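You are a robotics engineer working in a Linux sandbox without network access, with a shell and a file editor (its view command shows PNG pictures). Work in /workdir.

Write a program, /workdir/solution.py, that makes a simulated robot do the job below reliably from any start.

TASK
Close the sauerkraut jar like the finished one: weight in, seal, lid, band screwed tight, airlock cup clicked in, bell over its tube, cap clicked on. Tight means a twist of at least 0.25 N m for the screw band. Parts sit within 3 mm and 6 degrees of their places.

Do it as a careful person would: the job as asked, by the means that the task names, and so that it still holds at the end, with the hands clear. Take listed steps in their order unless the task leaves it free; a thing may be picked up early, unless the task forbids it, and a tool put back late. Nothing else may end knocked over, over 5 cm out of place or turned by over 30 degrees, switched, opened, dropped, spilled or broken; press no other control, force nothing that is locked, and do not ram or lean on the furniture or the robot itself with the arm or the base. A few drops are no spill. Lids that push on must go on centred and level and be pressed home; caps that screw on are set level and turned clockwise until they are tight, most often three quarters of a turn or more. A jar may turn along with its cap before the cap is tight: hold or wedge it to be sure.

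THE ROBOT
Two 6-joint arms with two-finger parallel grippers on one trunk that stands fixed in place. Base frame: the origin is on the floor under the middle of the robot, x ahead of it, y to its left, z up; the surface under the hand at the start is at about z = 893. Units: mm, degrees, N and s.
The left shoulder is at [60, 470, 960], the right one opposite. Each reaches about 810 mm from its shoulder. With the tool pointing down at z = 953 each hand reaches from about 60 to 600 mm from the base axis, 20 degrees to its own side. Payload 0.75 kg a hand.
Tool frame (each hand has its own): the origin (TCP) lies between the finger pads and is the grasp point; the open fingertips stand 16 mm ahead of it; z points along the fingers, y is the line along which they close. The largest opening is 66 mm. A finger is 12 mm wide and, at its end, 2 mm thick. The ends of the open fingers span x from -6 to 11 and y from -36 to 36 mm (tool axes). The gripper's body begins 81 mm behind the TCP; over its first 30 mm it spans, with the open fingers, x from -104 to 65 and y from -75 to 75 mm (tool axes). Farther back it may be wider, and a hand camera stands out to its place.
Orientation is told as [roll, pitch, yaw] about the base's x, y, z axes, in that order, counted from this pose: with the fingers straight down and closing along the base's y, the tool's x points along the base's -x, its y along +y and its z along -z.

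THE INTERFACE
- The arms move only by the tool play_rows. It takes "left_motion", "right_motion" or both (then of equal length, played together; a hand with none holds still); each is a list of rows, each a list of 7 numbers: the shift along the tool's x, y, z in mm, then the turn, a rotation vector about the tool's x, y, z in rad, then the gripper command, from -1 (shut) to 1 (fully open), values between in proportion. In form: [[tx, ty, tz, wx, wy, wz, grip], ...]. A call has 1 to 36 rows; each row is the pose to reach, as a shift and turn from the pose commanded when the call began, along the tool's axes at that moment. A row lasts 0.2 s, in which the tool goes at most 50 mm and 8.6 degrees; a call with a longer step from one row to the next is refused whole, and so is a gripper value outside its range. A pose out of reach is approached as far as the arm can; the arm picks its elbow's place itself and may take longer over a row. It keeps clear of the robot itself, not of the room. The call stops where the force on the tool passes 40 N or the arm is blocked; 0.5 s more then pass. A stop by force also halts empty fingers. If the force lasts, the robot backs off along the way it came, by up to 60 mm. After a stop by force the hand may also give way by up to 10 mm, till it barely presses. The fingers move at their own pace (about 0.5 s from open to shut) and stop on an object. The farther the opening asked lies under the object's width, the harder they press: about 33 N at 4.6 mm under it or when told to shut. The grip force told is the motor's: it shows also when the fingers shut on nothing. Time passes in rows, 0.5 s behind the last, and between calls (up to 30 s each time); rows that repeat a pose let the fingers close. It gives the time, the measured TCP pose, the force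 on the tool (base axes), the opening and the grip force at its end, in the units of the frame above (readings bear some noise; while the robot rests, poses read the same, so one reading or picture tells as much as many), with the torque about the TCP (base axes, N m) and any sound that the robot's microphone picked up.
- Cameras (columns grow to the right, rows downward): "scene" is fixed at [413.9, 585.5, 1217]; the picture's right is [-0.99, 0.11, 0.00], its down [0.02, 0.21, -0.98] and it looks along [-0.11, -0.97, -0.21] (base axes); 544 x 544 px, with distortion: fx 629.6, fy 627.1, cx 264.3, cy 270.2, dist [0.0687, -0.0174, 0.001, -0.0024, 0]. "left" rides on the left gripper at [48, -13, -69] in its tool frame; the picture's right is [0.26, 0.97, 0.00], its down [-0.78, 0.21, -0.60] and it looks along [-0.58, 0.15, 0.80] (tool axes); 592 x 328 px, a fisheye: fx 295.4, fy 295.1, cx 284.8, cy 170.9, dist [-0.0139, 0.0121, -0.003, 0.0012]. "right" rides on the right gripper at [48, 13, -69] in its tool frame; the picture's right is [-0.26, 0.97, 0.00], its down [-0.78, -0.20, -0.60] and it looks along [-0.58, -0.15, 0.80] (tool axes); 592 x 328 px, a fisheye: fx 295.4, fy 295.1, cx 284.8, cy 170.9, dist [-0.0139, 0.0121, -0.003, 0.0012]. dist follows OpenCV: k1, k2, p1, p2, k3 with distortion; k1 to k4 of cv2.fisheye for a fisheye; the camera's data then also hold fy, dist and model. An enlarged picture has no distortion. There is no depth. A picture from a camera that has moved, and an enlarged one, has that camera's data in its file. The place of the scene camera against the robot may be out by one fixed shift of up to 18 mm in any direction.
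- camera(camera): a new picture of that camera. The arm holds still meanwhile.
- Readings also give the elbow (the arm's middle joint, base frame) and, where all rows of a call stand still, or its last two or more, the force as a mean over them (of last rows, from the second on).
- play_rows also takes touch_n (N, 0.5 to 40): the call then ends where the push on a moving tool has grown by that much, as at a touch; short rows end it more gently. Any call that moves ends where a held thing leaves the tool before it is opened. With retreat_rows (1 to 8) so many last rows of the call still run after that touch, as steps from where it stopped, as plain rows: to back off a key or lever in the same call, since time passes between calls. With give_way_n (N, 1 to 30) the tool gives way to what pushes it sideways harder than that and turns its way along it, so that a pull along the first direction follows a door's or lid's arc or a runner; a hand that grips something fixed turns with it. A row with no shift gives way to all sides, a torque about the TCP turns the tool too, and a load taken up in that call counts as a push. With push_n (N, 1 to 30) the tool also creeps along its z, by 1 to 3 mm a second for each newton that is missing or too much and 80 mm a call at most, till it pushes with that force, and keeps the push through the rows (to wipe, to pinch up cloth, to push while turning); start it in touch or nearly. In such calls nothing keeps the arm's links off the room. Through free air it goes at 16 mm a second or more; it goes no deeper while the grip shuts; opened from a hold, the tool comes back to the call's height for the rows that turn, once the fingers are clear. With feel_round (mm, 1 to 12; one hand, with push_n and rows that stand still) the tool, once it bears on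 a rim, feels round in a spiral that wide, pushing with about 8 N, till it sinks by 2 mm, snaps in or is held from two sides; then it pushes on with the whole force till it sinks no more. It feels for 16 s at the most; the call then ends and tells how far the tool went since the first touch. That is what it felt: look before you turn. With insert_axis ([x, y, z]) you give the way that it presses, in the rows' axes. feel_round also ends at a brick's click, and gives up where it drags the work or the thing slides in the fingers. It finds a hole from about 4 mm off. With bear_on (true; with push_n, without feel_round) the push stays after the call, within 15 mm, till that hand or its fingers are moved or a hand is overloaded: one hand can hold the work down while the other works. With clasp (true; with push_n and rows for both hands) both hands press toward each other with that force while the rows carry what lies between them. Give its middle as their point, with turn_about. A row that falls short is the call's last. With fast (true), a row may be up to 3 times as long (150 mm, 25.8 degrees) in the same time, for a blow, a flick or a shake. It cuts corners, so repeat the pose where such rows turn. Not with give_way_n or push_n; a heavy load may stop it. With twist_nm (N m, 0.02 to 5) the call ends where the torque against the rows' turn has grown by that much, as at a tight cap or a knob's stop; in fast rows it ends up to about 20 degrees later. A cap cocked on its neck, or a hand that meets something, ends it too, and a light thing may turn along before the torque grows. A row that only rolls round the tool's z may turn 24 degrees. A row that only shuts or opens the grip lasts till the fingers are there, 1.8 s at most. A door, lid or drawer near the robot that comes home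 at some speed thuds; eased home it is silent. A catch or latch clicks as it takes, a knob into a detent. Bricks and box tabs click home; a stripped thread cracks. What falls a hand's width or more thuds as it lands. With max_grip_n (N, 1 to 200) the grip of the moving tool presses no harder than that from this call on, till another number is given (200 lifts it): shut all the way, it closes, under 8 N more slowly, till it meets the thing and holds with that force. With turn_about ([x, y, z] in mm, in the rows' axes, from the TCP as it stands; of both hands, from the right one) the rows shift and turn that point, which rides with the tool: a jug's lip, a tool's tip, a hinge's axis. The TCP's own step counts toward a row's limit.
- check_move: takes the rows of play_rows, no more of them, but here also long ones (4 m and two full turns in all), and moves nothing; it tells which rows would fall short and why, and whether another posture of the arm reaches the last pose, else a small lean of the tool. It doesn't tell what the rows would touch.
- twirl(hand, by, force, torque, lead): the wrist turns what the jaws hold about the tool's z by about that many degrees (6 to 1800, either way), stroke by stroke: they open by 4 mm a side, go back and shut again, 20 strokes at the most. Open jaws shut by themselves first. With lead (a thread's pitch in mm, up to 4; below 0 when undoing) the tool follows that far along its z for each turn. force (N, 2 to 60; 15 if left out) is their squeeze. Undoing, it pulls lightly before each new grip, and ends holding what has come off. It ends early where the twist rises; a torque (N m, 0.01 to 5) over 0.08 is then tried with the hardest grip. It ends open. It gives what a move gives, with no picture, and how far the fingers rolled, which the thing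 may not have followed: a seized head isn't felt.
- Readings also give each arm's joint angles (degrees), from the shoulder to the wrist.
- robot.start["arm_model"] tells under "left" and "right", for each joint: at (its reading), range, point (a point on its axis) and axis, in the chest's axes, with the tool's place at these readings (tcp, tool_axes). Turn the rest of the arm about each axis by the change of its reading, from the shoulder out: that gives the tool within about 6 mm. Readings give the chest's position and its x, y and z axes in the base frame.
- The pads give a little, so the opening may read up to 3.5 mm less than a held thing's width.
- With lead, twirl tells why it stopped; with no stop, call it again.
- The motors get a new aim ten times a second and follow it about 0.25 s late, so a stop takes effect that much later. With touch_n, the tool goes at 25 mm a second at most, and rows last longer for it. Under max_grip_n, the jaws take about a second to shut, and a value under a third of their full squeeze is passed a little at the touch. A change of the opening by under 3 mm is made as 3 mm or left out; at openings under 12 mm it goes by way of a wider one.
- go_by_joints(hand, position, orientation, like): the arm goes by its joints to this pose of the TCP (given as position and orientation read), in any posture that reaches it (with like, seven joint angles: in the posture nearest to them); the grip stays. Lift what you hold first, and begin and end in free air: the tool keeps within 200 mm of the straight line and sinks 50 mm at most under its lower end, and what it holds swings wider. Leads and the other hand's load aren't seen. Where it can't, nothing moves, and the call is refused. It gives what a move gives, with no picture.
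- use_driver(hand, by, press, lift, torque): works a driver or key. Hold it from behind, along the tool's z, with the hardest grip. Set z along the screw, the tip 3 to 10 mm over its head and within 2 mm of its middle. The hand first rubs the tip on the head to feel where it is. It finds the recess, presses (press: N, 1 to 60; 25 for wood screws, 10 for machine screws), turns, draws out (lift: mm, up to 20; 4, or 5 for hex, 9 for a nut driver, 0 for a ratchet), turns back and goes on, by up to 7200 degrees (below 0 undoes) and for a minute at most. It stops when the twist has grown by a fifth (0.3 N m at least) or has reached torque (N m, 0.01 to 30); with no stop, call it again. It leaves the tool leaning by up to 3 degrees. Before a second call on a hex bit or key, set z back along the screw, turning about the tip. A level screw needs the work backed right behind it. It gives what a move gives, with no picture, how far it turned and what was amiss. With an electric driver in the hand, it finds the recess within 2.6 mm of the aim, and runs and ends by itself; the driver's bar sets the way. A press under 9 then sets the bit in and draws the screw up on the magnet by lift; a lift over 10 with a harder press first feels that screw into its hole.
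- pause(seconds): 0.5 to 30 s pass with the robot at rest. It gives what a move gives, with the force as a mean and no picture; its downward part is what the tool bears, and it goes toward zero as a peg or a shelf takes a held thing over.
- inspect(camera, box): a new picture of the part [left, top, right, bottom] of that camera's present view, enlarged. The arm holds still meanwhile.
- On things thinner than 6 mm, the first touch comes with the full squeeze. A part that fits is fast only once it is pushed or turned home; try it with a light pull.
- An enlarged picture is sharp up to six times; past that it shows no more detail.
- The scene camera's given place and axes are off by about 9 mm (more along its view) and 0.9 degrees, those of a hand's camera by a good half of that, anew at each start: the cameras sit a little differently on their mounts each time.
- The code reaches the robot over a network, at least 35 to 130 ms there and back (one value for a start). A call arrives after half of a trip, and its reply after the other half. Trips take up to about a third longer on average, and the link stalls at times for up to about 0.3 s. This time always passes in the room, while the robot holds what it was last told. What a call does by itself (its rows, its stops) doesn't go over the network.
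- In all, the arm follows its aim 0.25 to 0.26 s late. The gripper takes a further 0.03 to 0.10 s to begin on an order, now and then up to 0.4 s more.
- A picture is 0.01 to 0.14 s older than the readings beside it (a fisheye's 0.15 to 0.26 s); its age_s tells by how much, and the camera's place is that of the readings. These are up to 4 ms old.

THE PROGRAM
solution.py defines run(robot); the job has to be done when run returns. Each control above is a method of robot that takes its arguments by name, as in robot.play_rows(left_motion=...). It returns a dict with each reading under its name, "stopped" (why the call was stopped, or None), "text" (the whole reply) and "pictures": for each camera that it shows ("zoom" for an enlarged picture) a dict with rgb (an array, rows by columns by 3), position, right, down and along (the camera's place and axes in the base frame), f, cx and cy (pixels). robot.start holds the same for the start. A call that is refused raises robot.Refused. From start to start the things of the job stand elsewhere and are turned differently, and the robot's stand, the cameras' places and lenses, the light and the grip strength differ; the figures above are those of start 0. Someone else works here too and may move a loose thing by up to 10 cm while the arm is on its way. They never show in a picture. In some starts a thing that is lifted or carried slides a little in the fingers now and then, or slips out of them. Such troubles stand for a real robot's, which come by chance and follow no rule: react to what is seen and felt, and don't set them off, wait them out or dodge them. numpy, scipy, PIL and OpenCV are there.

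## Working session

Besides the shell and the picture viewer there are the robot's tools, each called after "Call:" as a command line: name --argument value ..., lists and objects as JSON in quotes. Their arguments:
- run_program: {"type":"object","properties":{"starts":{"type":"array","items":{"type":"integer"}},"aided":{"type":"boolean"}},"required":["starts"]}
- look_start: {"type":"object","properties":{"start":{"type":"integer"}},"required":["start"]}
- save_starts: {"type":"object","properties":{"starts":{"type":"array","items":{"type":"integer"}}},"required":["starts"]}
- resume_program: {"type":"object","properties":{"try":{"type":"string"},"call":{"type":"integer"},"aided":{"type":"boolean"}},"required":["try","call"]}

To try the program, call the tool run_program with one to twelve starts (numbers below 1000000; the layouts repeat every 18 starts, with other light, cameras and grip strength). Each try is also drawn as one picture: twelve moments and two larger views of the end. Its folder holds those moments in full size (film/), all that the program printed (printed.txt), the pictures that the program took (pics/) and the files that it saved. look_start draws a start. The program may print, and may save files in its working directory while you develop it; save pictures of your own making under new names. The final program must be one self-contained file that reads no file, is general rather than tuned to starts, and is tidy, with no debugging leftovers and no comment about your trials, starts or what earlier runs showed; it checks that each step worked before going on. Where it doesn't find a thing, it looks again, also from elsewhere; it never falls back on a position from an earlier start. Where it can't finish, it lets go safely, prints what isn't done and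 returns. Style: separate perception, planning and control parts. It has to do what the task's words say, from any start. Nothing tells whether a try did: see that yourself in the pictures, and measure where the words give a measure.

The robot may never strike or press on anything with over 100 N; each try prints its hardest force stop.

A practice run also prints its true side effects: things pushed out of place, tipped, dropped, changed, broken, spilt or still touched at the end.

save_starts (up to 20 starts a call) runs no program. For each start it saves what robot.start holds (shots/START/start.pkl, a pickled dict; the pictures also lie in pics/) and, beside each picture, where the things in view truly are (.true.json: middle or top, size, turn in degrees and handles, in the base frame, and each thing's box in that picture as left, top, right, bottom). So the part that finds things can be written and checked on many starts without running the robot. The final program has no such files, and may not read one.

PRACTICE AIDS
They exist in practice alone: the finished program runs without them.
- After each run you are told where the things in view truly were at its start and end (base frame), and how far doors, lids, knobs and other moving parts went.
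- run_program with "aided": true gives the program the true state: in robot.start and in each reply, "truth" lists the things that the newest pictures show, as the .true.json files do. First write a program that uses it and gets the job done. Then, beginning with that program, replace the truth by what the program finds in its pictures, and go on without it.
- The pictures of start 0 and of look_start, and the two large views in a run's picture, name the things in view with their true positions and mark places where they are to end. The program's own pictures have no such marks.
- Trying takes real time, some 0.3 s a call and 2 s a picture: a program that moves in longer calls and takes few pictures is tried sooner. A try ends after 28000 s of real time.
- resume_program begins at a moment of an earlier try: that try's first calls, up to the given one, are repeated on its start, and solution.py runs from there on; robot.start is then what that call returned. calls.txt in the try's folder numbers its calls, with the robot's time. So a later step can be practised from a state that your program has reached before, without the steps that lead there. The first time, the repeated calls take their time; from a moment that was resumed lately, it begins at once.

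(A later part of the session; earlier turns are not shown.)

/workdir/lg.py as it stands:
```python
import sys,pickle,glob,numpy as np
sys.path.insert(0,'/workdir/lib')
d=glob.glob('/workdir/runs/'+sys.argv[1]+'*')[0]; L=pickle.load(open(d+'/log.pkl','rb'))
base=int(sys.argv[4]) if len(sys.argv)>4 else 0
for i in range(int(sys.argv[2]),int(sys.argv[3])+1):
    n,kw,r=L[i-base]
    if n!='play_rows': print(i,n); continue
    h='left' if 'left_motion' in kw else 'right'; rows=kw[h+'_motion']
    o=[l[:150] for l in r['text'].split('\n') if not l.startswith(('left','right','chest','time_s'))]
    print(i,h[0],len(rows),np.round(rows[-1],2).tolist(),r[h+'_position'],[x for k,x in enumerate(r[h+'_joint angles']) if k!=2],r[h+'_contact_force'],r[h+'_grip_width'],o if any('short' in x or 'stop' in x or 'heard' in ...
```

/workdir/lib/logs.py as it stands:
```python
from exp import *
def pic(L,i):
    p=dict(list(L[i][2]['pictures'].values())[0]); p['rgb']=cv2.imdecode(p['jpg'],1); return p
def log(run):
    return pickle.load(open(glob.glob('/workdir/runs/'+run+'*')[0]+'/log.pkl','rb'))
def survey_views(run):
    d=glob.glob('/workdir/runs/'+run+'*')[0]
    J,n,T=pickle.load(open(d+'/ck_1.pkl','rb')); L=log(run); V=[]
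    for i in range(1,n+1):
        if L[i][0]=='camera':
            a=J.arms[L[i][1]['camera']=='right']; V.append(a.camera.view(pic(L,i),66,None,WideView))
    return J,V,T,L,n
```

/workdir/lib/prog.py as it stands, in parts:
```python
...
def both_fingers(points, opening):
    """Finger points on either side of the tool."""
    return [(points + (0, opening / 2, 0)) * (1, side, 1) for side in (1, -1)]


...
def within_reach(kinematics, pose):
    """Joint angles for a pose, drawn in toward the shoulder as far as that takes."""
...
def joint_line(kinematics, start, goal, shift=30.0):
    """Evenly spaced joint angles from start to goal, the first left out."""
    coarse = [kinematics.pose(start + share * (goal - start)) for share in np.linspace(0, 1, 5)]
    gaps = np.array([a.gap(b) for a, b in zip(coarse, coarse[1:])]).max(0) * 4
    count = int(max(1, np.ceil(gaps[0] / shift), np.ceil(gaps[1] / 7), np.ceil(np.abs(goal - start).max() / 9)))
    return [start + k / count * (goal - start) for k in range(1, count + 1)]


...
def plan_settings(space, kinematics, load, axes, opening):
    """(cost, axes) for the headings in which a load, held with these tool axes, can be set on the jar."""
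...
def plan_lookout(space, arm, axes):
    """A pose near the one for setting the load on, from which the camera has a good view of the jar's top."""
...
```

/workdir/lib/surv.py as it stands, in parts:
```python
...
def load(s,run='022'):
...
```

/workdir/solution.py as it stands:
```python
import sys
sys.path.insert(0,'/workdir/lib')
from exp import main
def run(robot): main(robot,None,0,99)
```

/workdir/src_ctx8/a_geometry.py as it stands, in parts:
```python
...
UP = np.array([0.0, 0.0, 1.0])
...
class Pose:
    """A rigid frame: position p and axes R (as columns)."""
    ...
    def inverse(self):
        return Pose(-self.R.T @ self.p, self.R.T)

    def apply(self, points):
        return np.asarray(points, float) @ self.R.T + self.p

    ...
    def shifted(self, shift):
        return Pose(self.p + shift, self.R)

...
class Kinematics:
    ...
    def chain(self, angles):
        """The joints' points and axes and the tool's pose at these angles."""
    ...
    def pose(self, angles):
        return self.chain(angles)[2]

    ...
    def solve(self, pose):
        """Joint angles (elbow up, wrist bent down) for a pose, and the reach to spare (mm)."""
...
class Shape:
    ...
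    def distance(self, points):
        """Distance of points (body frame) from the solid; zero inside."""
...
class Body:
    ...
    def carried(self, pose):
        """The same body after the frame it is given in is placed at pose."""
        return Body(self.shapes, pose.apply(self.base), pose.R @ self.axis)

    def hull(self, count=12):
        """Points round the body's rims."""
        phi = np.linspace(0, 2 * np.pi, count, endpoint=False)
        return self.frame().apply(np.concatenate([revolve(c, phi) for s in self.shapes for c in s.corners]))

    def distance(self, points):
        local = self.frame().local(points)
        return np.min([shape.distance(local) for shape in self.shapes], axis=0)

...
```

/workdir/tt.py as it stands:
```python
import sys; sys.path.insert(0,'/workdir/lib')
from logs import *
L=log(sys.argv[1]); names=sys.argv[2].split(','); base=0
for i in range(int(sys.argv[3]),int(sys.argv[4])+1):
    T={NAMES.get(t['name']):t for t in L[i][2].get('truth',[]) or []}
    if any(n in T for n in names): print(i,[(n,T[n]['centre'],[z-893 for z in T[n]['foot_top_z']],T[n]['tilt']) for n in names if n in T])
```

```bash
cd /workdir; python3 tt.py 045_start41 jar,lid,weight,seal 208 240 | cut -c1-260; ls runs/045_start41 runs/045_start41/ov | head -80 | tr '\n' ' '; tail -5 runs/045_start41/out.txt | cut -c1-200
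```

```text
208 [('jar', [459.0, 12.0, 955.0], [0.0, 125.0], 0), ('lid', [457.0, 12.0, 1026.0], [122.0, 145.0], 0), ('weight', [459.0, 13.0, 996.0], [90.0, 116.0], 0), ('seal', [458.0, 12.0, 1016.0], [118.0, 128.0], 0)]
209 [('jar', [459.0, 12.0, 955.0], [0.0, 125.0], 0), ('lid', [457.0, 12.0, 1026.0], [122.0, 145.0], 0), ('weight', [459.0, 13.0, 996.0], [90.0, 116.0], 0), ('seal', [458.0, 12.0, 1016.0], [118.0, 128.0], 0)]
210 [('jar', [459.0, 12.0, 955.0], [0.0, 125.0], 0), ('lid', [457.0, 12.0, 1026.0], [122.0, 145.0], 0), ('weight', [459.0, 13.0, 996.0], [90.0, 116.0], 0), ('seal', [458.0, 12.0, 1016.0], [118.0, 128.0], 0)]
211 [('jar', [459.0, 12.0, 955.0], [0.0, 125.0], 0), ('lid', [457.0, 12.0, 1026.0], [122.0, 145.0], 0), ('weight', [459.0, 13.0, 996.0], [90.0, 116.0], 0), ('seal', [458.0, 12.0, 1016.0], [118.0, 128.0], 0)]
212 [('jar', [459.0, 12.0, 955.0], [0.0, 125.0], 0), ('lid', [457.0, 12.0, 1026.0], [122.0, 145.0], 0), ('weight', [459.0, 13.0, 996.0], [90.0, 116.0], 0), ('seal', [458.0, 12.0, 1016.0], [118.0, 128.0], 0)]
213 [('jar', [459.0, 12.0, 955.0], [0.0, 125.0], 0), ('lid', [457.0, 12.0, 1026.0], [122.0, 145.0], 0), ('weight', [459.0, 13.0, 996.0], [90.0, 116.0], 0), ('seal', [458.0, 12.0, 1016.0], [118.0, 128.0], 0)]
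214 [('jar', [459.0, 12.0, 955.0], [0.0, 125.0], 0), ('lid', [457.0, 12.0, 1026.0], [122.0, 145.0], 0), ('weight', [459.0, 13.0, 996.0], [90.0, 116.0], 0), ('seal', [458.0, 12.0, 1016.0], [118.0, 128.0], 0)]
215 [('jar', [459.0, 12.0, 955.0], [0.0, 125.0], 0), ('lid', [457.0, 12.0, 1026.0], [122.0, 145.0], 0), ('weight', [459.0, 13.0, 996.0], [90.0, 116.0], 0), ('seal', [458.0, 12.0, 1016.0], [118.0, 128.0], 0)]
216 [('jar', [459.0, 12.0, 955.0], [0.0, 125.0], 0), ('lid', [457.0, 12.0, 1026.0], [122.0, 145.0], 0), ('weight', [459.0, 13.0, 996.0], [90.0, 116.0], 0), ('seal', [458.0, 12.0, 1016.0], [118.0, 128.0], 0)]
217 [('jar', [459.0, 12.0, 955.0], [0.0, 125.0], 0), ('lid', [457.0, 12.0, 1026.0], [122.0, 145.0], 0), ('weight', [459.0, 13.0, 996.0], [90.0, 116.0], 0), ('seal', [458.0, 12.0, 1016.0], [118.0, 128.0], 0)]
218 [('jar', [459.0, 12.0, 955.0], [0.0, 125.0], 0), ('lid', [457.0, 12.0, 1026.0], [122.0, 145.0], 0), ('weight', [459.0, 13.0, 996.0], [90.0, 116.0], 0), ('seal', [458.0, 12.0, 1016.0], [118.0, 128.0], 0)]
219 [('jar', [458.0, 13.0, 955.0], [0.0, 125.0], 0), ('lid', [456.0, 13.0, 1026.0], [122.0, 145.0], 0), ('weight', [459.0, 14.0, 996.0], [90.0, 116.0], 0), ('seal', [458.0, 13.0, 1016.0], [118.0, 128.0], 0)]
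220 [('jar', [459.0, 12.0, 958.0], [2.0, 129.0], 1), ('lid', [457.0, 14.0, 1029.0], [125.0, 148.0], 1), ('weight', [459.0, 14.0, 999.0], [92.0, 119.0], 1), ('seal', [458.0, 14.0, 1019.0], [120.0, 131.0], 1)]
221 [('jar', [459.0, 12.0, 969.0], [13.0, 138.0], 0), ('lid', [457.0, 13.0, 1040.0], [136.0, 158.0], 0), ('weight', [459.0, 13.0, 1009.0], [103.0, 129.0], 0), ('seal', [458.0, 13.0, 1029.0], [131.0, 141.0], 0)]
222 [('jar', [381.0, 65.0, 956.0], [0.0, 125.0], 0), ('lid', [618.0, 111.0, 905.0], [-2.0, 26.0], 175), ('weight', [381.0, 67.0, 996.0], [90.0, 116.0], 0), ('seal', [380.0, 65.0, 1018.0], [118.0, 133.0], 4)]
runs/045_start41: calls.txt ck_1.pkl ck_2.pkl ck_3.pkl ck_4.pkl film film.png log.pkl nudges.txt out.txt ov pics printed.txt solution.py  runs/045_start41/ov: 004_seal.jpg 005_cap.jpg 006_bell.jpg 007_lid.jpg 008_stand.jpg 009_jar.jpg 018_cap.jpg 019_band.jpg 020_finished_jar.jpg 023_band.jpg 024_finished_jar.jpg 027_band.jpg 030_weight.jpg 033_weight.jpg 034_seal.jpg 035_cap.jpg 036_band.jpg 037_lid.jpg 038_jar.jpg 041_cap.jpg 042_bell.jpg 043_lid.jpg 044_jar.jpg 048_seal.jpg 049_cap.jpg 050_band.jpg 051_lid.jpg 052_jar.jpg 055_band.jpg 056_jar.jpg 059_cap.jpg 060_bell.jpg 061_lid.jpg 070_bell.jpg 073_bell.jpg 076_seal.jpg 077_cap.jpg 078_lid.jpg 079_jar.jpg 082_weight.jpg 083_cap.jpg 084_band.jpg 085_jar.jpg 088_cup.jpg 092_weight.jpg 094_weight.jpg 109_held.jpg 111_jar.jpg 113_held.jpg 115_jar.jpg 119_held.jpg 121_held.jpg 125_weight.jpg 129_seal.jpg 131_seal.jpg 139_held.jpg 141_jar.jpg 143_held.jpg 145_jar.jpg 147_held.jpg 150_held.jpg 155_seal.jpg 157_jar.jpg [542] UNDONE ['jar within reach of both hands', 'band screwed tight', 'cup clicked in', 'bell over the tube', 'cap clicked on']
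[542] TIME 1053.8 1042.6 wall 1167.68 cpu 127.05 table 892.21
[542]   TRUE weight [0. 2.] z [ 90. 116.] tilt 0 yaw 65.0
[542]   TRUE seal [-1.  0.] z [118. 133.] tilt 4 yaw 72.0
[542]   TRUE lid [237.  46.] z [-2. 26.] tilt 175 yaw -46.0
```

View /workdir/runs/045_start41/film.png

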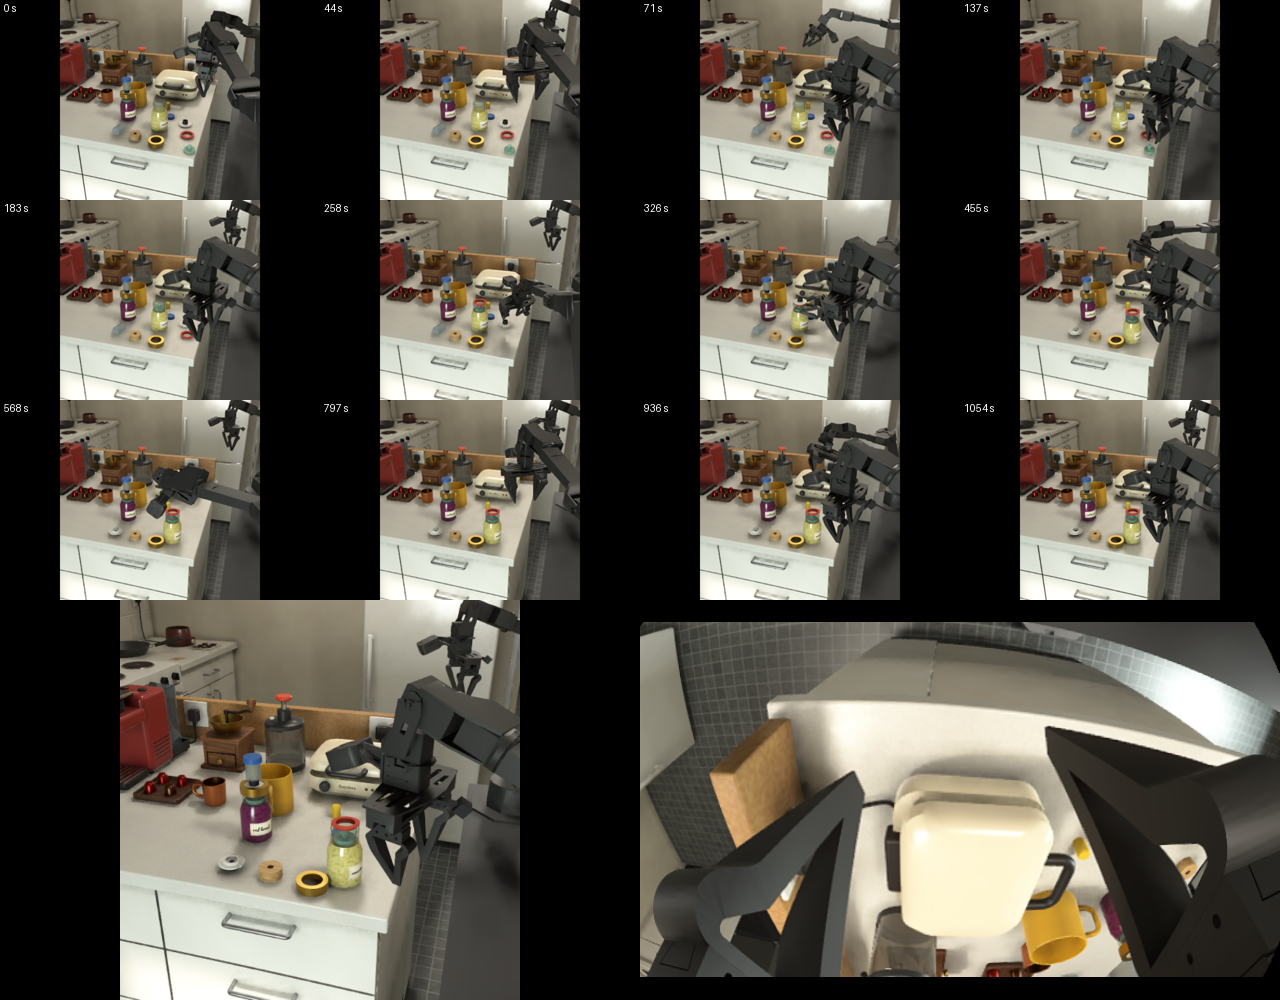

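```bash
cd /workdir; grep -v nudge runs/045_start36/out.txt | awk -F'[][]' '$2>=380' | cut -c1-200 | head -30; python3 lg.py 045_start36 385 400 | cut -c1-220; echo; grep -v nudge runs/045_start53/out.txt | awk -F'[][]' '$2>=404 && $2<=445' | cut -c1-200 | head -40; cat t_plan.py; cat dev.sh
```

```text
[380] press cup 4 [-1.19 -0.43 -0.63] [-1.4, -0.9, 0.2] None
[381] press cup 8 [-1.63 -0.98 -1.91] [1.6, 2.5, 7.5] None
[382] press cup 12 [-1.83 -1.18 -2.11] [4.7, 5.2, 16.0] None
[383] press cup 16 [-2.23 -1.51 -2.28] [3.0, 4.4, 18.5] None
[384] EVENT play_rows ['heard: snap'] None
[384] press cup 20 [-1.57 -1.19 -3.1 ] [5.3, 5.2, 22.8] None
[387] CHECKPOINT 7 387
[387] TIME 506.4 645.1 wall 997.47 cpu 92.4 table 893.49
[387]   ERR jar [-1.2   1.41  1.05] [0. 0. 1.] tilt 0
[387]   TRUE cup [0. 0.] z [130. 195.] tilt 0 yaw -119.0
[387] grasp bell 26.38 right 48.0
[390] aim bell [ 0.01  0.1  -1.36] tilt 0.93 sup 1.0 0.99 127 [0.22 0.22 0.14]
[392] aim bell [-0.1  -0.55  0.36] tilt 0.48 sup 1.0 0.98 174 [0.11 0.11 0.06]
[398] grip 0.32 19.8 11.6
[400] load bell [-0.3  -0.3   0.29] turned 0.59 sup 0.98 0.98 110 w 19.8
[400] PRINT bell over the tube: there is no free way for the right arm
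[400] PRINT bell over the tube: there is no free way for the right arm
[400] PRINT bell over the tube: there is no free way for the right arm
[400] PRINT bell over the tube: there is no free way for the right arm
[400] PRINT bell over the tube: there is no free way for the right arm
[400] PRINT bell over the tube: there is no free way for the right arm
[400] PRINT bell over the tube: there is no free way for the right arm
[400] PRINT bell over the tube: there is no free way for the right arm
[400] PRINT putting down: there is no free way for the right arm
[400] PRINT putting down: there is no free way for the right arm
[400] PRINT putting down: there is no free way for the right arm
[400] PRINT putting down: there is no free way for the right arm
[400] PRINT putting down: there is no free way for the right arm
[400] PRINT putting down: there is no free way for the right arm
[400] PRINT putting down: there is no free way for the right arm
385 r 4 [-6.55, 0.11, -26.35, -0.0, -0.08, 0.0, -1.0] [367.9, -117.4, 1091.7] [49.0, 14.0, 66.4, -0.3, 87.5, 0.9] [0.7, 1.2, -1.1] 0.0 
386 r 10 [-8.71, -0.15, -32.62, 0.0, 0.01, 0.0, -1.0] [369.7, -115.6, 1128.9] [49.0, 16.9, 54.7, -0.4, 96.4, 1.1] [3.1, 3.0, 3.5] 0.0 
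387 r 2 [0.0, 0.0, 0.0, 0.0, 0.0, 0.0, 1.0] [369.2, -115.9, 1129.0] [49.0, 16.9, 54.7, -0.3, 96.5, 1.2] [-4.4, -5.5, -5.4] 65.8 
388 r 2 [0.0, 0.0, 0.0, 0.0, 0.0, 0.0, 1.0] [369.2, -115.8, 1129.2] [49.0, 16.9, 54.6, -0.3, 96.6, 1.2] [-3.4, -4.4, -3.9] 65.8 
389 r 29 [-33.28, 63.22, 182.29, 0.76, -0.52, 1.35, 1.0] [372.7, -20.4, 957.7] [70.1, 54.0, 35.5, -46.8, 104.4, 104.1] [2.8, 9.7, 1.7] 65.8 
390 inspect
391 r 6 [-4.95, -3.31, 23.43, -0.0, 0.0, 0.01, 0.33] [385.7, -36.1, 939.1] [68.3, 50.4, 45.9, -46.1, 98.4, 107.9] [5.0, 14.3, -0.1] 43.7 
392 inspect
393 r 2 [0.0, 0.0, 0.0, 0.0, 0.0, 0.0, 0.06] [385.6, -36.2, 939.3] [68.3, 50.4, 45.9, -46.0, 98.4, 107.6] [-0.8, -2.4, -3.3] 34.8 
394 r 4 [-1.94, 0.61, -1.4, -0.0, -0.01, 0.0, 0.06] [386.7, -36.5, 942.8] [68.3, 50.4, 45.5, -46.5, 98.7, 107.4] [-2.4, -5.7, -3.1] 34.8 
395 r 4 [-0.62, 0.42, -0.6, -0.0, 0.0, 0.0, 0.06] [387.0, -35.5, 944.4] [68.3, 50.4, 45.1, -46.5, 98.7, 107.5] [5.8, 14.4, 0.3] 34.8 
396 r 8 [-4.02, -0.66, 20.34, 0.01, 0.0, 0.0, 0.06] [397.6, -46.0, 932.9] [66.8, 49.5, 49.0, -46.3, 96.0, 108.6] [3.2, 7.5, -1.5] 34.8 
397 r 4 [0.21, 0.57, 2.39, 0.0, -0.0, -0.0, 0.06] [400.6, -47.3, 932.7] [66.5, 49.4, 49.0, -46.2, 95.7, 108.4] [2.8, 7.8, -0.6] 34.8 
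398 r 2 [0.0, 0.0, 0.0, 0.0, 0.0, 0.0, -1.0] [400.7, -47.5, 932.9] [66.5, 49.4, 49.0, -46.3, 95.8, 108.5] [0.6, 2.2, 0.1] 19.8 
399 r 6 [-16.79, 0.44, -15.17, -0.0, 0.0, 0.01, -1.0] [400.0, -47.9, 951.9] [66.5, 48.6, 46.8, -46.3, 97.9, 106.2] [-1.4, -2.9, -2.8] 19.8 
400 inspect

[406] CHECKPOINT 7 406
[406] TIME 652.1 689.5 wall 1080.04 cpu 91.35 table 892.87
[406]   ERR jar [-0.96 -2.33  0.33] [0. 0. 1.] tilt 0
[406]   TRUE cup [-1. -1.] z [130. 195.] tilt 0 yaw 64.0
[406] PRINT bell over the tube: there is no way to take the bell
[414] examine right bell [ 432.5  -237.5   909.87] [ 440.34 -240.77  889.49] [ 0.   -0.01  1.  ] 1.0 0.99 66
[414] staging bell 77.9 [] right 60.0 [363.61  32.79 923.95]
[417] aim bell [-0.96 -0.24  0.59] tilt 0.25 sup 0.97 0.96 124 [0.24 0.18 0.08]
[419] aim bell [ 0.04 -0.74 -0.13] tilt 1.21 sup 0.79 0.78 168 [0.22 0.17 0.1 ]
[427] grip 0.4 19.6 11.2
[429] load bell [-0.06  0.38 -0.4 ] turned 0.1 sup 0.91 0.91 100 w 19.6
[429] PRINT bell over the tube: there is no free way for the right arm
[431] load bell [ 0.01 -0.05 -0.02] turned 0.12 sup 0.8 0.8 100 w 19.6
[437] grasp bell 21.91 right 48.0
[440] aim bell [-1.    2.98 -0.34] tilt 0.6 sup 0.95 0.94 132 [0.28 0.06 0.14]
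[442] aim bell [-0.14 -0.19 -0.15] tilt 0.32 sup 0.88 0.89 173 [0.18 0.04 0.08]
import sys,time; sys.path.insert(0,'lib')
from truth import *
def d(c,g,b):
    p=g.pose(b); return '%s%.0f/l%.0f%s'%(g.arm.hand[0].upper(),c,angle_between(p.R[:,2],-UP),'' if p.R[2,0]<.01 else 'f')
for s in map(int,sys.argv[1:]):
    J=true_job(s); sp=J.space; out=[]; t=time.time()
    for n in SEATS:
        if n=='band':
            t1=time.time(); M=plan_jar_move(sp,J.arms)
            if M:
                a,ax,goal,h=M; jar=J.bodies['jar']; there=Body(jar.shapes,goal.apply(PAD)-NECK_HEIGHT*UP)
                out.append('MOVE:%s l%.0f %.0f h%.0f'%(a.hand[0].upper(),angle_between(ax[:,2],-UP),np.linalg.norm(there.base-jar.base),h)); J.bodies['jar']=there
            out.append('(%.0fs)'%(time.time()-t1))
        b=J.bodies[n]; G=plan_grasps(sp,J.arms,n,True); o=n+':'+(d(*G[0],b) if G else '-')
        if not G or G[0][0]>32:
            Q=plan_stagings(sp,J.arms,n); o+='[%s]'%(d(*Q[0][:2],b)+' w%.0f'%Q[0][1].hold.width if Q else 'NONE')
        out.append(o); J.scene.add_to_jar(n,RESTS[n])
        if n=='band':
            if plan_jar_move(sp,J.arms): out.append('MOVE AGAIN')
            P=plan_screwing(sp,J.arms)
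            if P: c,tu,ho,a=P[0]; out.append('SCREW:%s%.0f l%.0f'%(tu.hand[0].upper(),c,angle_between(a[:,2],-UP)))
            else: out.append('SCREW:NONE')
        if n=='cup': P=plan_pressing(sp,J.arms); out.append('press l%.0f'%angle_between(P[0][2][:,2],-UP) if P else 'press NONE')
    print(s,*out,'%.0fs'%(time.time()-t),flush=True)
#!/bin/bash
# dev.sh [ckpath first last] | dev.sh - first last
cd /workdir; python3 build.py
if [ -z "$1" ] || [ "$1" = "-" ]; then ck=None; else ck="'$1'"; fi
cat > solution.py <<EOT
import sys
sys.path.insert(0,'/workdir/lib')
from exp import main
def run(robot): main(robot,$ck,${2:-0},${3:-99})
EOT
```

```bash
cd /workdir; grep -H "moving jar" runs/04[0-5]*/out.txt runs/03[5-9]*/out.txt | cut -c1-120; grep -H "thud\|left the tool" runs/0[34]*/out.txt | cut -c1-160 | head -40; cat lib/logs.py | head -40
```

```text
runs/045_start36/out.txt:[214] moving jar right 84.0 [-114.29   -6.74    0.12] 14.0
runs/045_start40/out.txt:[231] moving jar left 84.0 [-41.71  -2.03   0.23] 14.0
runs/045_start41/out.txt:[208] moving jar right 90.0 [-96.55  46.5    0.37] 14.0
runs/045_start43/out.txt:[215] moving jar left 84.0 [-48.58  -2.13   0.21] 14.0
runs/045_start47/out.txt:[243] moving jar right 90.0 [-29.46  11.37  -0.38] 14.0
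runs/045_start51/out.txt:[219] moving jar right 84.0 [-50.28 -13.21  -0.33] 14.0
runs/045_start53/out.txt:[251] moving jar left 90.0 [ -43.77 -112.07    1.22] 14.0
runs/045_start56/out.txt:[259] moving jar left 84.0 [-18.73  13.66   1.01] 14.0
runs/031_start3/out.txt:[700] EVENT play_rows ['heard: thud'] None
runs/038_start8/out.txt:[141] EVENT play_rows [] stopped in row 7 (left hand): the held thing left the tool; the commanded pose is now the measured one
runs/044_start34/out.txt:[360] EVENT play_rows [] stopped in row 3 (right hand): the held thing left the tool; the commanded pose is now the measured one
runs/044_start34/out.txt:[361] EVENT play_rows [] stopped in row 4 (right hand): the held thing left the tool; the commanded pose is now the measured one
runs/044_start43/out.txt:[284] EVENT play_rows ['heard: thud'] None
runs/045_start41/out.txt:[222] EVENT play_rows ['heard: thud'] None
runs/045_start41/out.txt:[224] EVENT play_rows [] stopped in row 10 (right hand): the held thing left the tool; the commanded pose is now the measured one
from exp import *
def pic(L,i):
    p=dict(list(L[i][2]['pictures'].values())[0]); p['rgb']=cv2.imdecode(p['jpg'],1); return p
def log(run):
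    return pickle.load(open(glob.glob('/workdir/runs/'+run+'*')[0]+'/log.pkl','rb'))
def survey_views(run):
    d=glob.glob('/workdir/runs/'+run+'*')[0]
    J,n,T=pickle.load(open(d+'/ck_1.pkl','rb')); L=log(run); V=[]
    for i in range(1,n+1):
        if L[i][0]=='camera':
            a=J.arms[L[i][1]['camera']=='right']; V.append(a.camera.view(pic(L,i),66,None,WideView))
    return J,V,T,L,n
```

```bash
cd /workdir; grep -v nudge runs/044_start43/out.txt | awk -F'[][]' '$2>=270 && $2<=292' | cut -c1-200 | head -30; python3 lg.py 044_start43 279 290 | cut -c1-220; python3 tt.py 044_start43 jar,band 279 290; grep -H "moving jar" runs/*/out.txt | wc -l; cat slides.py
```

```text
[273] aim jar [ 1.77  1.13 -0.14] tilt 0.42 sup 0.57 0.39 181 [0.18 0.14 0.19]
[276] neck 52.2 29.8
[284] EVENT play_rows ['heard: thud'] None
279 r 4 [0.06, -0.1, 0.17, 0.0, 0.0, 0.0, -1.0] [489.8, 87.3, 998.3] [59.1, 43.3, 73.5, -133.3, 34.7, 138.8] [1.2, 1.1, -7.0] 52.2 
280 r 4 [0.86, 0.01, -0.48, -0.01, 0.01, -0.0, -1.0] [489.1, 86.6, 998.3] [59.1, 43.0, 73.8, -133.3, 34.5, 138.8] [-0.1, 0.7, -6.5] 52.2 
281 r 4 [-9.13, -0.16, -0.27, -0.0, -0.01, 0.01, -1.0] [489.1, 86.4, 998.3] [59.1, 42.9, 73.8, -132.9, 34.3, 138.6] [4.1, 7.8, -10.1] 52.2 
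282 r 4 [-0.04, 0.07, -0.1, 0.0, 0.0, 0.0, -1.0] [488.9, 86.7, 998.5] [59.1, 42.8, 73.8, -132.6, 34.0, 138.2] [2.7, 4.6, -10.3] 52.2 
283 r 7 [4.36, 37.91, -7.87, -0.06, -0.01, -0.0, -1.0] [462.4, 109.7, 1011.4] [61.8, 42.7, 72.7, -134.6, 34.4, 140.0] [1.4, 3.8, -4.3] 52.2 
284 r 7 [15.21, 1.19, -0.94, -0.0, 0.0, -0.0, -1.0] [461.5, 110.0, 1011.5] [61.9, 43.3, 72.8, -136.4, 36.0, 141.6] [-2.8, -3.9, 1.6] 52.2 ['heard: thud']
285 r 4 [5.21, 0.04, 0.98, -0.01, 0.01, -0.0, -1.0] [462.6, 111.7, 1011.5] [61.7, 43.3, 72.4, -136.7, 35.1, 141.6] [-3.2, -3.3, 2.5] 52.2 
286 r 4 [-0.19, -0.17, -0.88, -0.01, 0.02, 0.0, -1.0] [462.8, 111.5, 1011.7] [61.5, 42.8, 72.6, -136.6, 33.6, 141.4] [2.4, 5.4, 2.9] 52.2 
287 r 4 [5.09, -0.26, 0.37, -0.01, -0.0, -0.01, -1.0] [462.7, 111.2, 1011.7] [61.3, 42.9, 72.9, -138.1, 34.1, 142.9] [0.6, 0.0, 5.7] 52.2 
288 r 4 [0.5, 0.29, -0.31, 0.02, -0.02, 0.01, -1.0] [462.7, 110.6, 1011.3] [61.8, 43.4, 72.6, -136.8, 35.9, 141.8] [1.7, 2.9, 5.4] 52.2 
289 r 4 [2.7, 0.79, -0.93, -0.01, 0.03, 0.0, -1.0] [462.7, 110.8, 1011.6] [61.6, 42.9, 72.6, -135.6, 34.1, 140.6] [3.0, 3.3, 6.1] 52.2 
290 r 2 [0.0, 0.0, 0.0, 0.0, 0.0, 0.0, 1.0] [460.7, 111.2, 1003.7] [61.7, 43.1, 73.1, -135.6, 33.8, 140.9] [1.3, 1.5, 1.6] 65.9 
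279 [('jar', [474.0, 113.0, 956.0], [0.0, 126.0], 1), ('band', [475.0, 114.0, 1022.0], [119.0, 139.0], 1)]
280 [('jar', [473.0, 112.0, 956.0], [0.0, 126.0], 1), ('band', [474.0, 113.0, 1022.0], [119.0, 140.0], 1)]
281 [('jar', [473.0, 112.0, 956.0], [0.0, 126.0], 1), ('band', [474.0, 113.0, 1023.0], [119.0, 140.0], 1)]
282 [('jar', [473.0, 112.0, 956.0], [0.0, 127.0], 1), ('band', [474.0, 113.0, 1023.0], [119.0, 140.0], 1)]
283 [('jar', [446.0, 135.0, 956.0], [0.0, 125.0], 0), ('band', [446.0, 137.0, 1025.0], [121.0, 143.0], 2)]
284 [('jar', [445.0, 136.0, 956.0], [0.0, 125.0], 0), ('band', [493.0, -98.0, 908.0], [2.0, 28.0], 175)]
285 [('jar', [446.0, 137.0, 956.0], [0.0, 125.0], 0), ('band', [505.0, -96.0, 902.0], [0.0, 19.0], 180)]
286 [('jar', [446.0, 137.0, 956.0], [0.0, 125.0], 0), ('band', [505.0, -96.0, 902.0], [0.0, 19.0], 180)]
287 [('jar', [446.0, 137.0, 955.0], [0.0, 125.0], 0), ('band', [505.0, -96.0, 902.0], [0.0, 19.0], 180)]
288 [('jar', [446.0, 137.0, 955.0], [0.0, 125.0], 0), ('band', [505.0, -96.0, 902.0], [0.0, 19.0], 180)]
289 [('jar', [446.0, 137.0, 955.0], [0.0, 125.0], 0), ('band', [505.0, -96.0, 902.0], [0.0, 19.0], 180)]
290 [('jar', [446.0, 137.0, 955.0], [0.0, 125.0], 0), ('band', [505.0, -96.0, 902.0], [0.0, 19.0], 180)]
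8
"""in-hand motion of parts from the truth"""
import sys; sys.path.insert(0,'/workdir/lib')
from logs import *
for run in sys.argv[1:]:
  for d in sorted(glob.glob('/workdir/runs/'+run+'*')):
    try: L=pickle.load(open(d+'/log.pkl','rb'))
    except OSError: continue
    print('==',d.split('/')[-1]); last={}; held={}
    for i,(n,kw,r) in enumerate(L):
        if n!='play_rows': continue
        for h in ('left','right'):
            if h+'_motion' not in kw: continue
            if kw[h+'_motion'][-1][6]>-1 or r[h+'_grip_width']<3: last.pop(h,None); continue
            P=read_pose(r,h)
            c=[(np.linalg.norm(P.local(t['centre'])-(3,0,12)),NAMES[t['name']],P.local(t['centre']),t) for t in r.get('truth',[]) if NAMES.get(t['name']) in SEATS]
            if not c: continue
            dist,name,loc,t=min(c,key=lambda e:e[0])
            if dist>45: continue
            if h in last and last[h][0]==name:
                held[name]=held.get(name,0)+r['time_s']-last[h][2]
                if np.linalg.norm(loc-last[h][1])>2.6: print(i,'t',r['time_s'],'dt',round(r['time_s']-last[h][2],1),name,np.round(loc-last[h][1],1),'down in tool',np.round(-P.R[2],2),'z',t['foot_top_z'][0]-893,'tilt',t['tilt'])
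            last[h]=(name,loc,r['time_s'])
    print({k:round(v) for k,v in held.items()})
```

```bash
cd /workdir; cat lib/exp.py; cat lib/truth.py
```

```text
import prog
from truth import *
from rec import Rec
import os,traceback,time
def overlay(view,b,others=(),label=''):
    im=view.rgb[...,::-1].copy(); o=Outline(view,b,others)
    if len(o.points):
        off,tr=find_edges(view,o,3)
        for p,bd,f,t in zip(o.pixels,o.border,off,tr):
            c=((0,255,0) if bd else (255,255,0)) if abs(f)<1.5 and t>0.2 else (255,0,255)
            cv2.circle(im,(int(p[0]*16),int(p[1]*16)),24,c,-1,cv2.LINE_AA,4)
    cv2.putText(im,label,(4,30),0,1,(0,0,0),5);cv2.putText(im,label,(4,30),0,1,(255,255,255),2); return im
def hook(R):
    def trace(*a):
        if a[0]=='nudge': print(len(R.log)-1+R.base,*np.round(a[1:],3),file=open('nudges.txt','a'))
        elif a[0]!='caught': R.p(*a)
        elif not isinstance(a[1],Trouble): R.p(traceback.format_exc())
    prog.trace=trace; os.makedirs('ov',exist_ok=True)
    def show(view,b,others,label):
        n=len(R.log)-1+R.base
        cv2.imwrite('ov/%03d_%s.jpg'%(n,label.replace(' ','_')),overlay(view,b,others,'%d %s %.2f'%(n,label,b.support)),[1,80])
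    prog.show=show
def truths(R,J,final=False):
    R.p('TIME',J.arms[0].reply['time_s'],J.arms[1].reply['time_s'],'wall',time.time()-R.t0,'cpu',time.process_time(),'table',J.scene.table)
    if 'sauerkraut jar' not in R.truth: return
    for m,t in R.truth.items():
        n=NAMES.get(m)
        if n in J.bodies and (R.first or n=='jar'):
            b=J.bodies[n]; R.p('  ERR',n,(b.point(t['size'][2]/2)-t['centre']),b.axis,'tilt',t['tilt'])
    R.first=False
    tr(R,*(list(J.scene.fitted)[-1:] if not final else J.scene.fitted))
def checkpoint(R,J,tag):
    J.link.robot=None
    pickle.dump((J,len(R.log)-1+R.base,R.truth),open(f'ck_{tag}.pkl','wb'))
    J.link.robot=R
    R.p('CHECKPOINT',tag,len(R.log)-1+R.base)
def restore(robot,path):
    R=Rec(robot); J,R.base,R.truth=pickle.load(open('/workdir/runs/'+path,'rb')); hook(R); R.first=False
    J.link.robot=R
    for a in J.arms:
        old=a.pose; a.send([a.command]); g=old.gap(a.pose); R.p('restore gap',a.hand,g)
        if g[0]>4 or g[1]>2: a.command=a.kinematics.pose(a.angles-a.camera.offsets+a.slack.lead(np.zeros(6)))
    return R,J
def tr(R,*names):
    inv={v:k for k,v in NAMES.items()}; j=R.truth['sauerkraut jar']
    for n in names:
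        t=R.truth.get(inv[n])
        if t: R.p('  TRUE',n,np.array(t['centre'][:2])-(j['centre'][:2] if n!='jar' else 0.),'z',np.array(t['foot_top_z'])-893,'tilt',t['tilt'],'yaw',t['yaw'])
def odd(r): return [l for l in r['text'].split('\n') if not l.startswith(('left','right','chest','time_s'))]
def main(robot,ck=None,first=0,last=99):
    if ck: R,J=restore(robot,ck)
    else: R=Rec(robot); hook(R); J=Job(R)
    prog.print=lambda *a:R.p('PRINT',*a)
    try:
        undone=[]
        for k,step in list(enumerate(J.steps()))[first:last]:
            if not J.persist(*step): undone=[t for t,*_ in J.steps()[k:]]; break
            checkpoint(R,J,k+1); truths(R,J)
        J.clear_away(); R.p('UNDONE',undone); print('undone',undone); truths(R,J,True)
    except Exception:
        R.p(traceback.format_exc()); print(traceback.format_exc()[-600:])
    R.save()
from prog import *
import json,glob,pickle
NAMES={"pickle weight":'weight',"jar seal":'seal',"airlock lid":'lid',"screw band":'band',"airlock cup":'cup',"airlock bell":'bell',"dust cap":'cap',"sauerkraut jar":'jar',"airlock stand":'stand',"finished kraut jar":'finished jar'}
def true_body(t):
    n=NAMES[t['name']]; ax=UP
    if t['tilt']>45: ax=level(t['yaw']+(-90 if t.get('flip') else 90))
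    return Body(SHAPES[n],np.array(t['centre'])-ax*t['size'][2]/2,ax)
def layout(s):
    T={}
    for f in glob.glob(f'/workdir/shots/{s%18}/pics/*.true.json'):
        for t in json.load(open(f))['things']: T[t['name']]=t
    T['airlock cup']['flip']=s%18 in(0,2,4,5,7,10,11,17)
    st=T['airlock stand']; R=spin(UP,st['yaw']-180); c=np.array(st['centre'])*(1,1,0)
    def add(n,d,size,top): T[n]=dict(name=n,centre=list(c+R@np.array([*d,930.])),size=size,yaw=st['yaw'],foot_top_z=[893,893+top],tilt=0)
    for n in list(T):
        if 'waffle' in n: del T[n]
    if 'batter jug' not in T: add('batter jug',(102,-269),[112,145,1],100)
    return T
def true_filled(T):
    st=T['airlock stand']; R=spin(UP,st['yaw']-180); c=np.array([*st['centre'][:2],893.]); g=Space.CELLS
    P=np.stack(np.broadcast_arrays(g[...,:1],g[...,1:],893+Space.HEIGHTS),-1)
    r=np.linalg.norm(g-(c+R@(102,-269,0))[:2],axis=2)
    return (Space.HEIGHTS<np.where(r<62,150-r*.7,0)[...,None])|Blocks(Pose(c+R@(-62,-340,0),R@spin(UP,90)),WAFFLE_IRON).contains(P)
def true_job(s):
    class Rb: start=pickle.load(open(f'/workdir/shots/{s%18}/start.pkl','rb'))
    J=Job(Rb); T=layout(s); J.bodies.update({NAMES[n]:true_body(t) for n,t in T.items() if n in NAMES}); J.space.set_map(true_filled(T)); return J
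```

```bash
cd /workdir; cat > t3.py <<'E'
import sys; sys.path.insert(0,'lib')
from logs import *
run,ck,call,hand,name=sys.argv[1],sys.argv[2],int(sys.argv[3]),int(sys.argv[4]),sys.argv[5]
J,n,T=pickle.load(open(f'runs/{run}/ck_{ck}.pkl','rb')); L=log(run); a=J.arms[hand]
for i in range(n,call+1):
    if L[i][0]=='play_rows' and a.hand+'_motion' in L[i][1]: a.reply=L[i][2]
b=J.bodies.pop(name); a.load=b.shifted(20*UP).carried(a.pose.inverse()) if hasattr(b,'shifted') else b.carried(Pose(20*UP)).carried(a.pose.inverse())
sp,k=J.space,a.kinematics
def parts(angles):
    joints,_,tool=k.chain(angles); hand=tool.apply(HAND_POINTS); forearm = joints[2] + np.linspace(0, 1, 10)[:, None] * (joints[4] - joints[2])
    front = tool.apply(np.concatenate(both_fingers(FINGER_POINTS, a.width) + [a.load.hull()]))
    return np.round([sp.distance(hand),sp.distance(front),sp.distance(forearm)-32,sp.distance(hand,('jar',))],1)
print(J.bodies['jar'].base,a.pose.p,parts(a.angles))
for nm,g in (('up',a.pose.shifted(120*UP)),('back',a.pose@Pose((0,0,-75)))):
    print(nm,[parts(q).min() for q in joint_line(k,a.angles,within_reach(k,g),14)],k.pose(within_reach(k,g)).p)
g=a.pose@Pose((0,0,-75)); q0=within_reach(k,g)
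print([parts(q) for q in joint_line(k,q0,within_reach(k,k.pose(q0).shifted(120*UP)),14)])
S=plan_settings(sp,k,a.load,a.pose.R,a.width); print([round(c) for c,_ in S]); P=plan_lookout(sp,a,S[0][1]); print(P.p,parts(k.solve(P)[0]),k.solve(P)[0],a.angles)
E
python3 t3.py 045_start36 7 400 1 bell; sed -n 1,140p src/a_geometry.py
```

```text
[ 364.80294956 -119.59423036  893.54946042] [398.87379102 -48.60705502 950.47632532] [21.7 17.8 28.  60. ]
up [np.float64(16.5), np.float64(14.8), np.float64(12.7), np.float64(10.4), np.float64(7.7), np.float64(4.8), np.float64(1.6), np.float64(-1.4), np.float64(-2.7)] [ 388.36732147  -72.50989669 1070.39051278]
back [np.float64(21.8), np.float64(25.8), np.float64(28.0), np.float64(28.0), np.float64(28.0), np.float64(28.0)] [ 350.64372372  -29.6637353  1000.80992792]
[array([60. , 35.4, 28. , 60. ]), array([60. , 31.6, 28. , 60. ]), array([60. , 27.6, 28. , 60. ]), array([60. , 23.6, 28. , 60. ]), array([60. , 19.4, 28. , 60. ]), array([60. , 15.3, 28. , 60. ]), array([60. , 11.2, 28. , 60. ]), array([60. ,  7.4, 28. , 60. ]), array([60. ,  3.1, 28. , 60. ]), array([60. , -0.7, 28. , 60. ])]
[0, 1, 1, 2, 2, 2, 2, 3, 3, 6, 6]
[ 341.59961349 -148.4875759  1148.85851235] [60. 24. 28. 60.] [ 48.68757721 -14.96713755 101.55579507   0.36427749  45.67667412  -0.61285069] [ 66.41751511  48.53778363  47.05528036 -45.87732878  97.98596331 104.9506641 ]
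import collections
import contextlib
import functools
import itertools

import cv2
import numpy as np
from scipy import ndimage
from scipy.linalg import block_diag
from scipy.spatial import ConvexHull
from scipy.spatial.transform import Rotation

UP = np.array([0.0, 0.0, 1.0])
TOOL_DOWN = np.diag([-1.0, 1.0, -1.0])


# ================================================================ geometry

def unit(v):
    v = np.asarray(v, float)
    return v / np.maximum(np.linalg.norm(v, axis=-1, keepdims=True), 1e-12)


def turn(rotvec):
    return cv2.Rodrigues(np.asarray(rotvec, float))[0]


def turn_of(matrix):
    return Rotation.from_matrix(matrix).as_rotvec()


def spin(axis, degrees):
    return turn(np.asarray(axis, float) * np.radians(degrees))


def angle_between(a, b):
    return float(np.degrees(np.arccos(np.clip(unit(a) @ unit(b), -1, 1))))


def shortest_turn(a, b):
    """The rotation that takes direction a to direction b."""
    return spin(unit(np.cross(a, b)), angle_between(a, b))


def across(axis):
    """Two unit vectors square to an axis."""
    u = unit(np.cross(axis, np.eye(3)[np.argmin(np.abs(axis))]))
    return u, np.cross(axis, u)


def level(heading):
    """The level direction with this heading (degrees from the base's x)."""
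    return np.array([np.cos(np.radians(heading)), np.sin(np.radians(heading)), 0.0])


def heading_of(v):
    return float(np.degrees(np.arctan2(v[1], v[0])))


def tool_axes(heading, lean, roll=0.0):
    """Axes of a tool that leans from the vertical toward a heading and is rolled about itself."""
    return spin(UP, heading) @ spin((0, -1, 0), lean) @ TOOL_DOWN @ spin(UP, roll)


class Pose:
    """A rigid frame: position p and axes R (as columns)."""

    def __init__(self, p=(0, 0, 0), R=np.eye(3)):
        self.p, self.R = np.array(p, float), np.array(R, float)

    def __matmul__(self, other):
        return Pose(self.p + self.R @ other.p, self.R @ other.R)

    def inverse(self):
        return Pose(-self.R.T @ self.p, self.R.T)

    def apply(self, points):
        return np.asarray(points, float) @ self.R.T + self.p

    def local(self, points):
        return (np.asarray(points, float) - self.p) @ self.R

    def shifted(self, shift):
        return Pose(self.p + shift, self.R)

    def turned(self, R, about):
        return Pose(about + R @ (self.p - about), R @ self.R)

    def toward(self, other, share):
        return Pose(self.p + share * (other.p - self.p), self.R @ turn(share * turn_of(self.R.T @ other.R)))

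    def gap(self, other):
        """Distance (mm) and angle (degrees) to another pose."""
        cosine = (np.sum(self.R * other.R) - 1) / 2
        return float(np.linalg.norm(other.p - self.p)), float(np.degrees(np.arccos(np.clip(cosine, -1, 1))))


def read_pose(reply, hand):
    R = Rotation.from_euler("xyz", reply[hand + "_orientation"], degrees=True).as_matrix()
    return Pose(reply[hand + "_position"], R @ TOOL_DOWN)


def camera_pose(picture):
    axes = np.array([picture["right"], picture["down"], picture["along"]], float).T
    return Pose(picture["position"], Rotation.from_matrix(axes).as_matrix())


class Kinematics:
    """One arm: waist, shoulder, elbow and a three-joint wrist."""

    def __init__(self, start, hand):
        model = start["arm_model"][hand]
        chest = Pose(start["chest position"], np.array(start["chest axes"]).T)
        self.joints = [i for i, (low, high) in enumerate(model["range"]) if high > low]
        self.range = np.array(model["range"])[self.joints]
        self.points = chest.apply(np.array(model["point"])[self.joints])
        self.axes = unit(np.array(model["axis"])[self.joints] @ chest.R.T)
        self.tool = read_pose(start, hand)
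        self.points, self.axes, self.tool = self.chain(-np.array(model["at"])[self.joints])
        self.shoulder = self.points[1]
        self.wrist = self.tool.local(self.points[4])
        self.ahead = unit(np.cross(self.axes[1], UP))
        self.aside = np.cross(self.axes[0], self.ahead)
        upper, fore = self.points[2] - self.points[1], self.points[4] - self.points[2]
        self.lengths = np.linalg.norm(upper), np.linalg.norm(fore)
        self.slopes = np.arctan2(upper[2], upper @ self.ahead), np.arctan2(fore[2], fore @ self.ahead)
        self.wrist_axes = np.array([np.cross(self.axes[4], self.axes[3]), self.axes[4], self.axes[3]])
        self.span = sum(self.lengths)

    def chain(self, angles):
        """The joints' points and axes and the tool's pose at these angles."""
        frame, points, axes = Pose(), [], []
        for point, axis, angle in zip(self.points, self.axes, angles):
            points.append(frame.apply(point))
            axes.append(frame.R @ axis)
            R = spin(axis, angle)
            frame = frame @ Pose(point - R @ point, R)
        return np.array(points), np.array(axes), frame @ self.tool

    def pose(self, angles):
```

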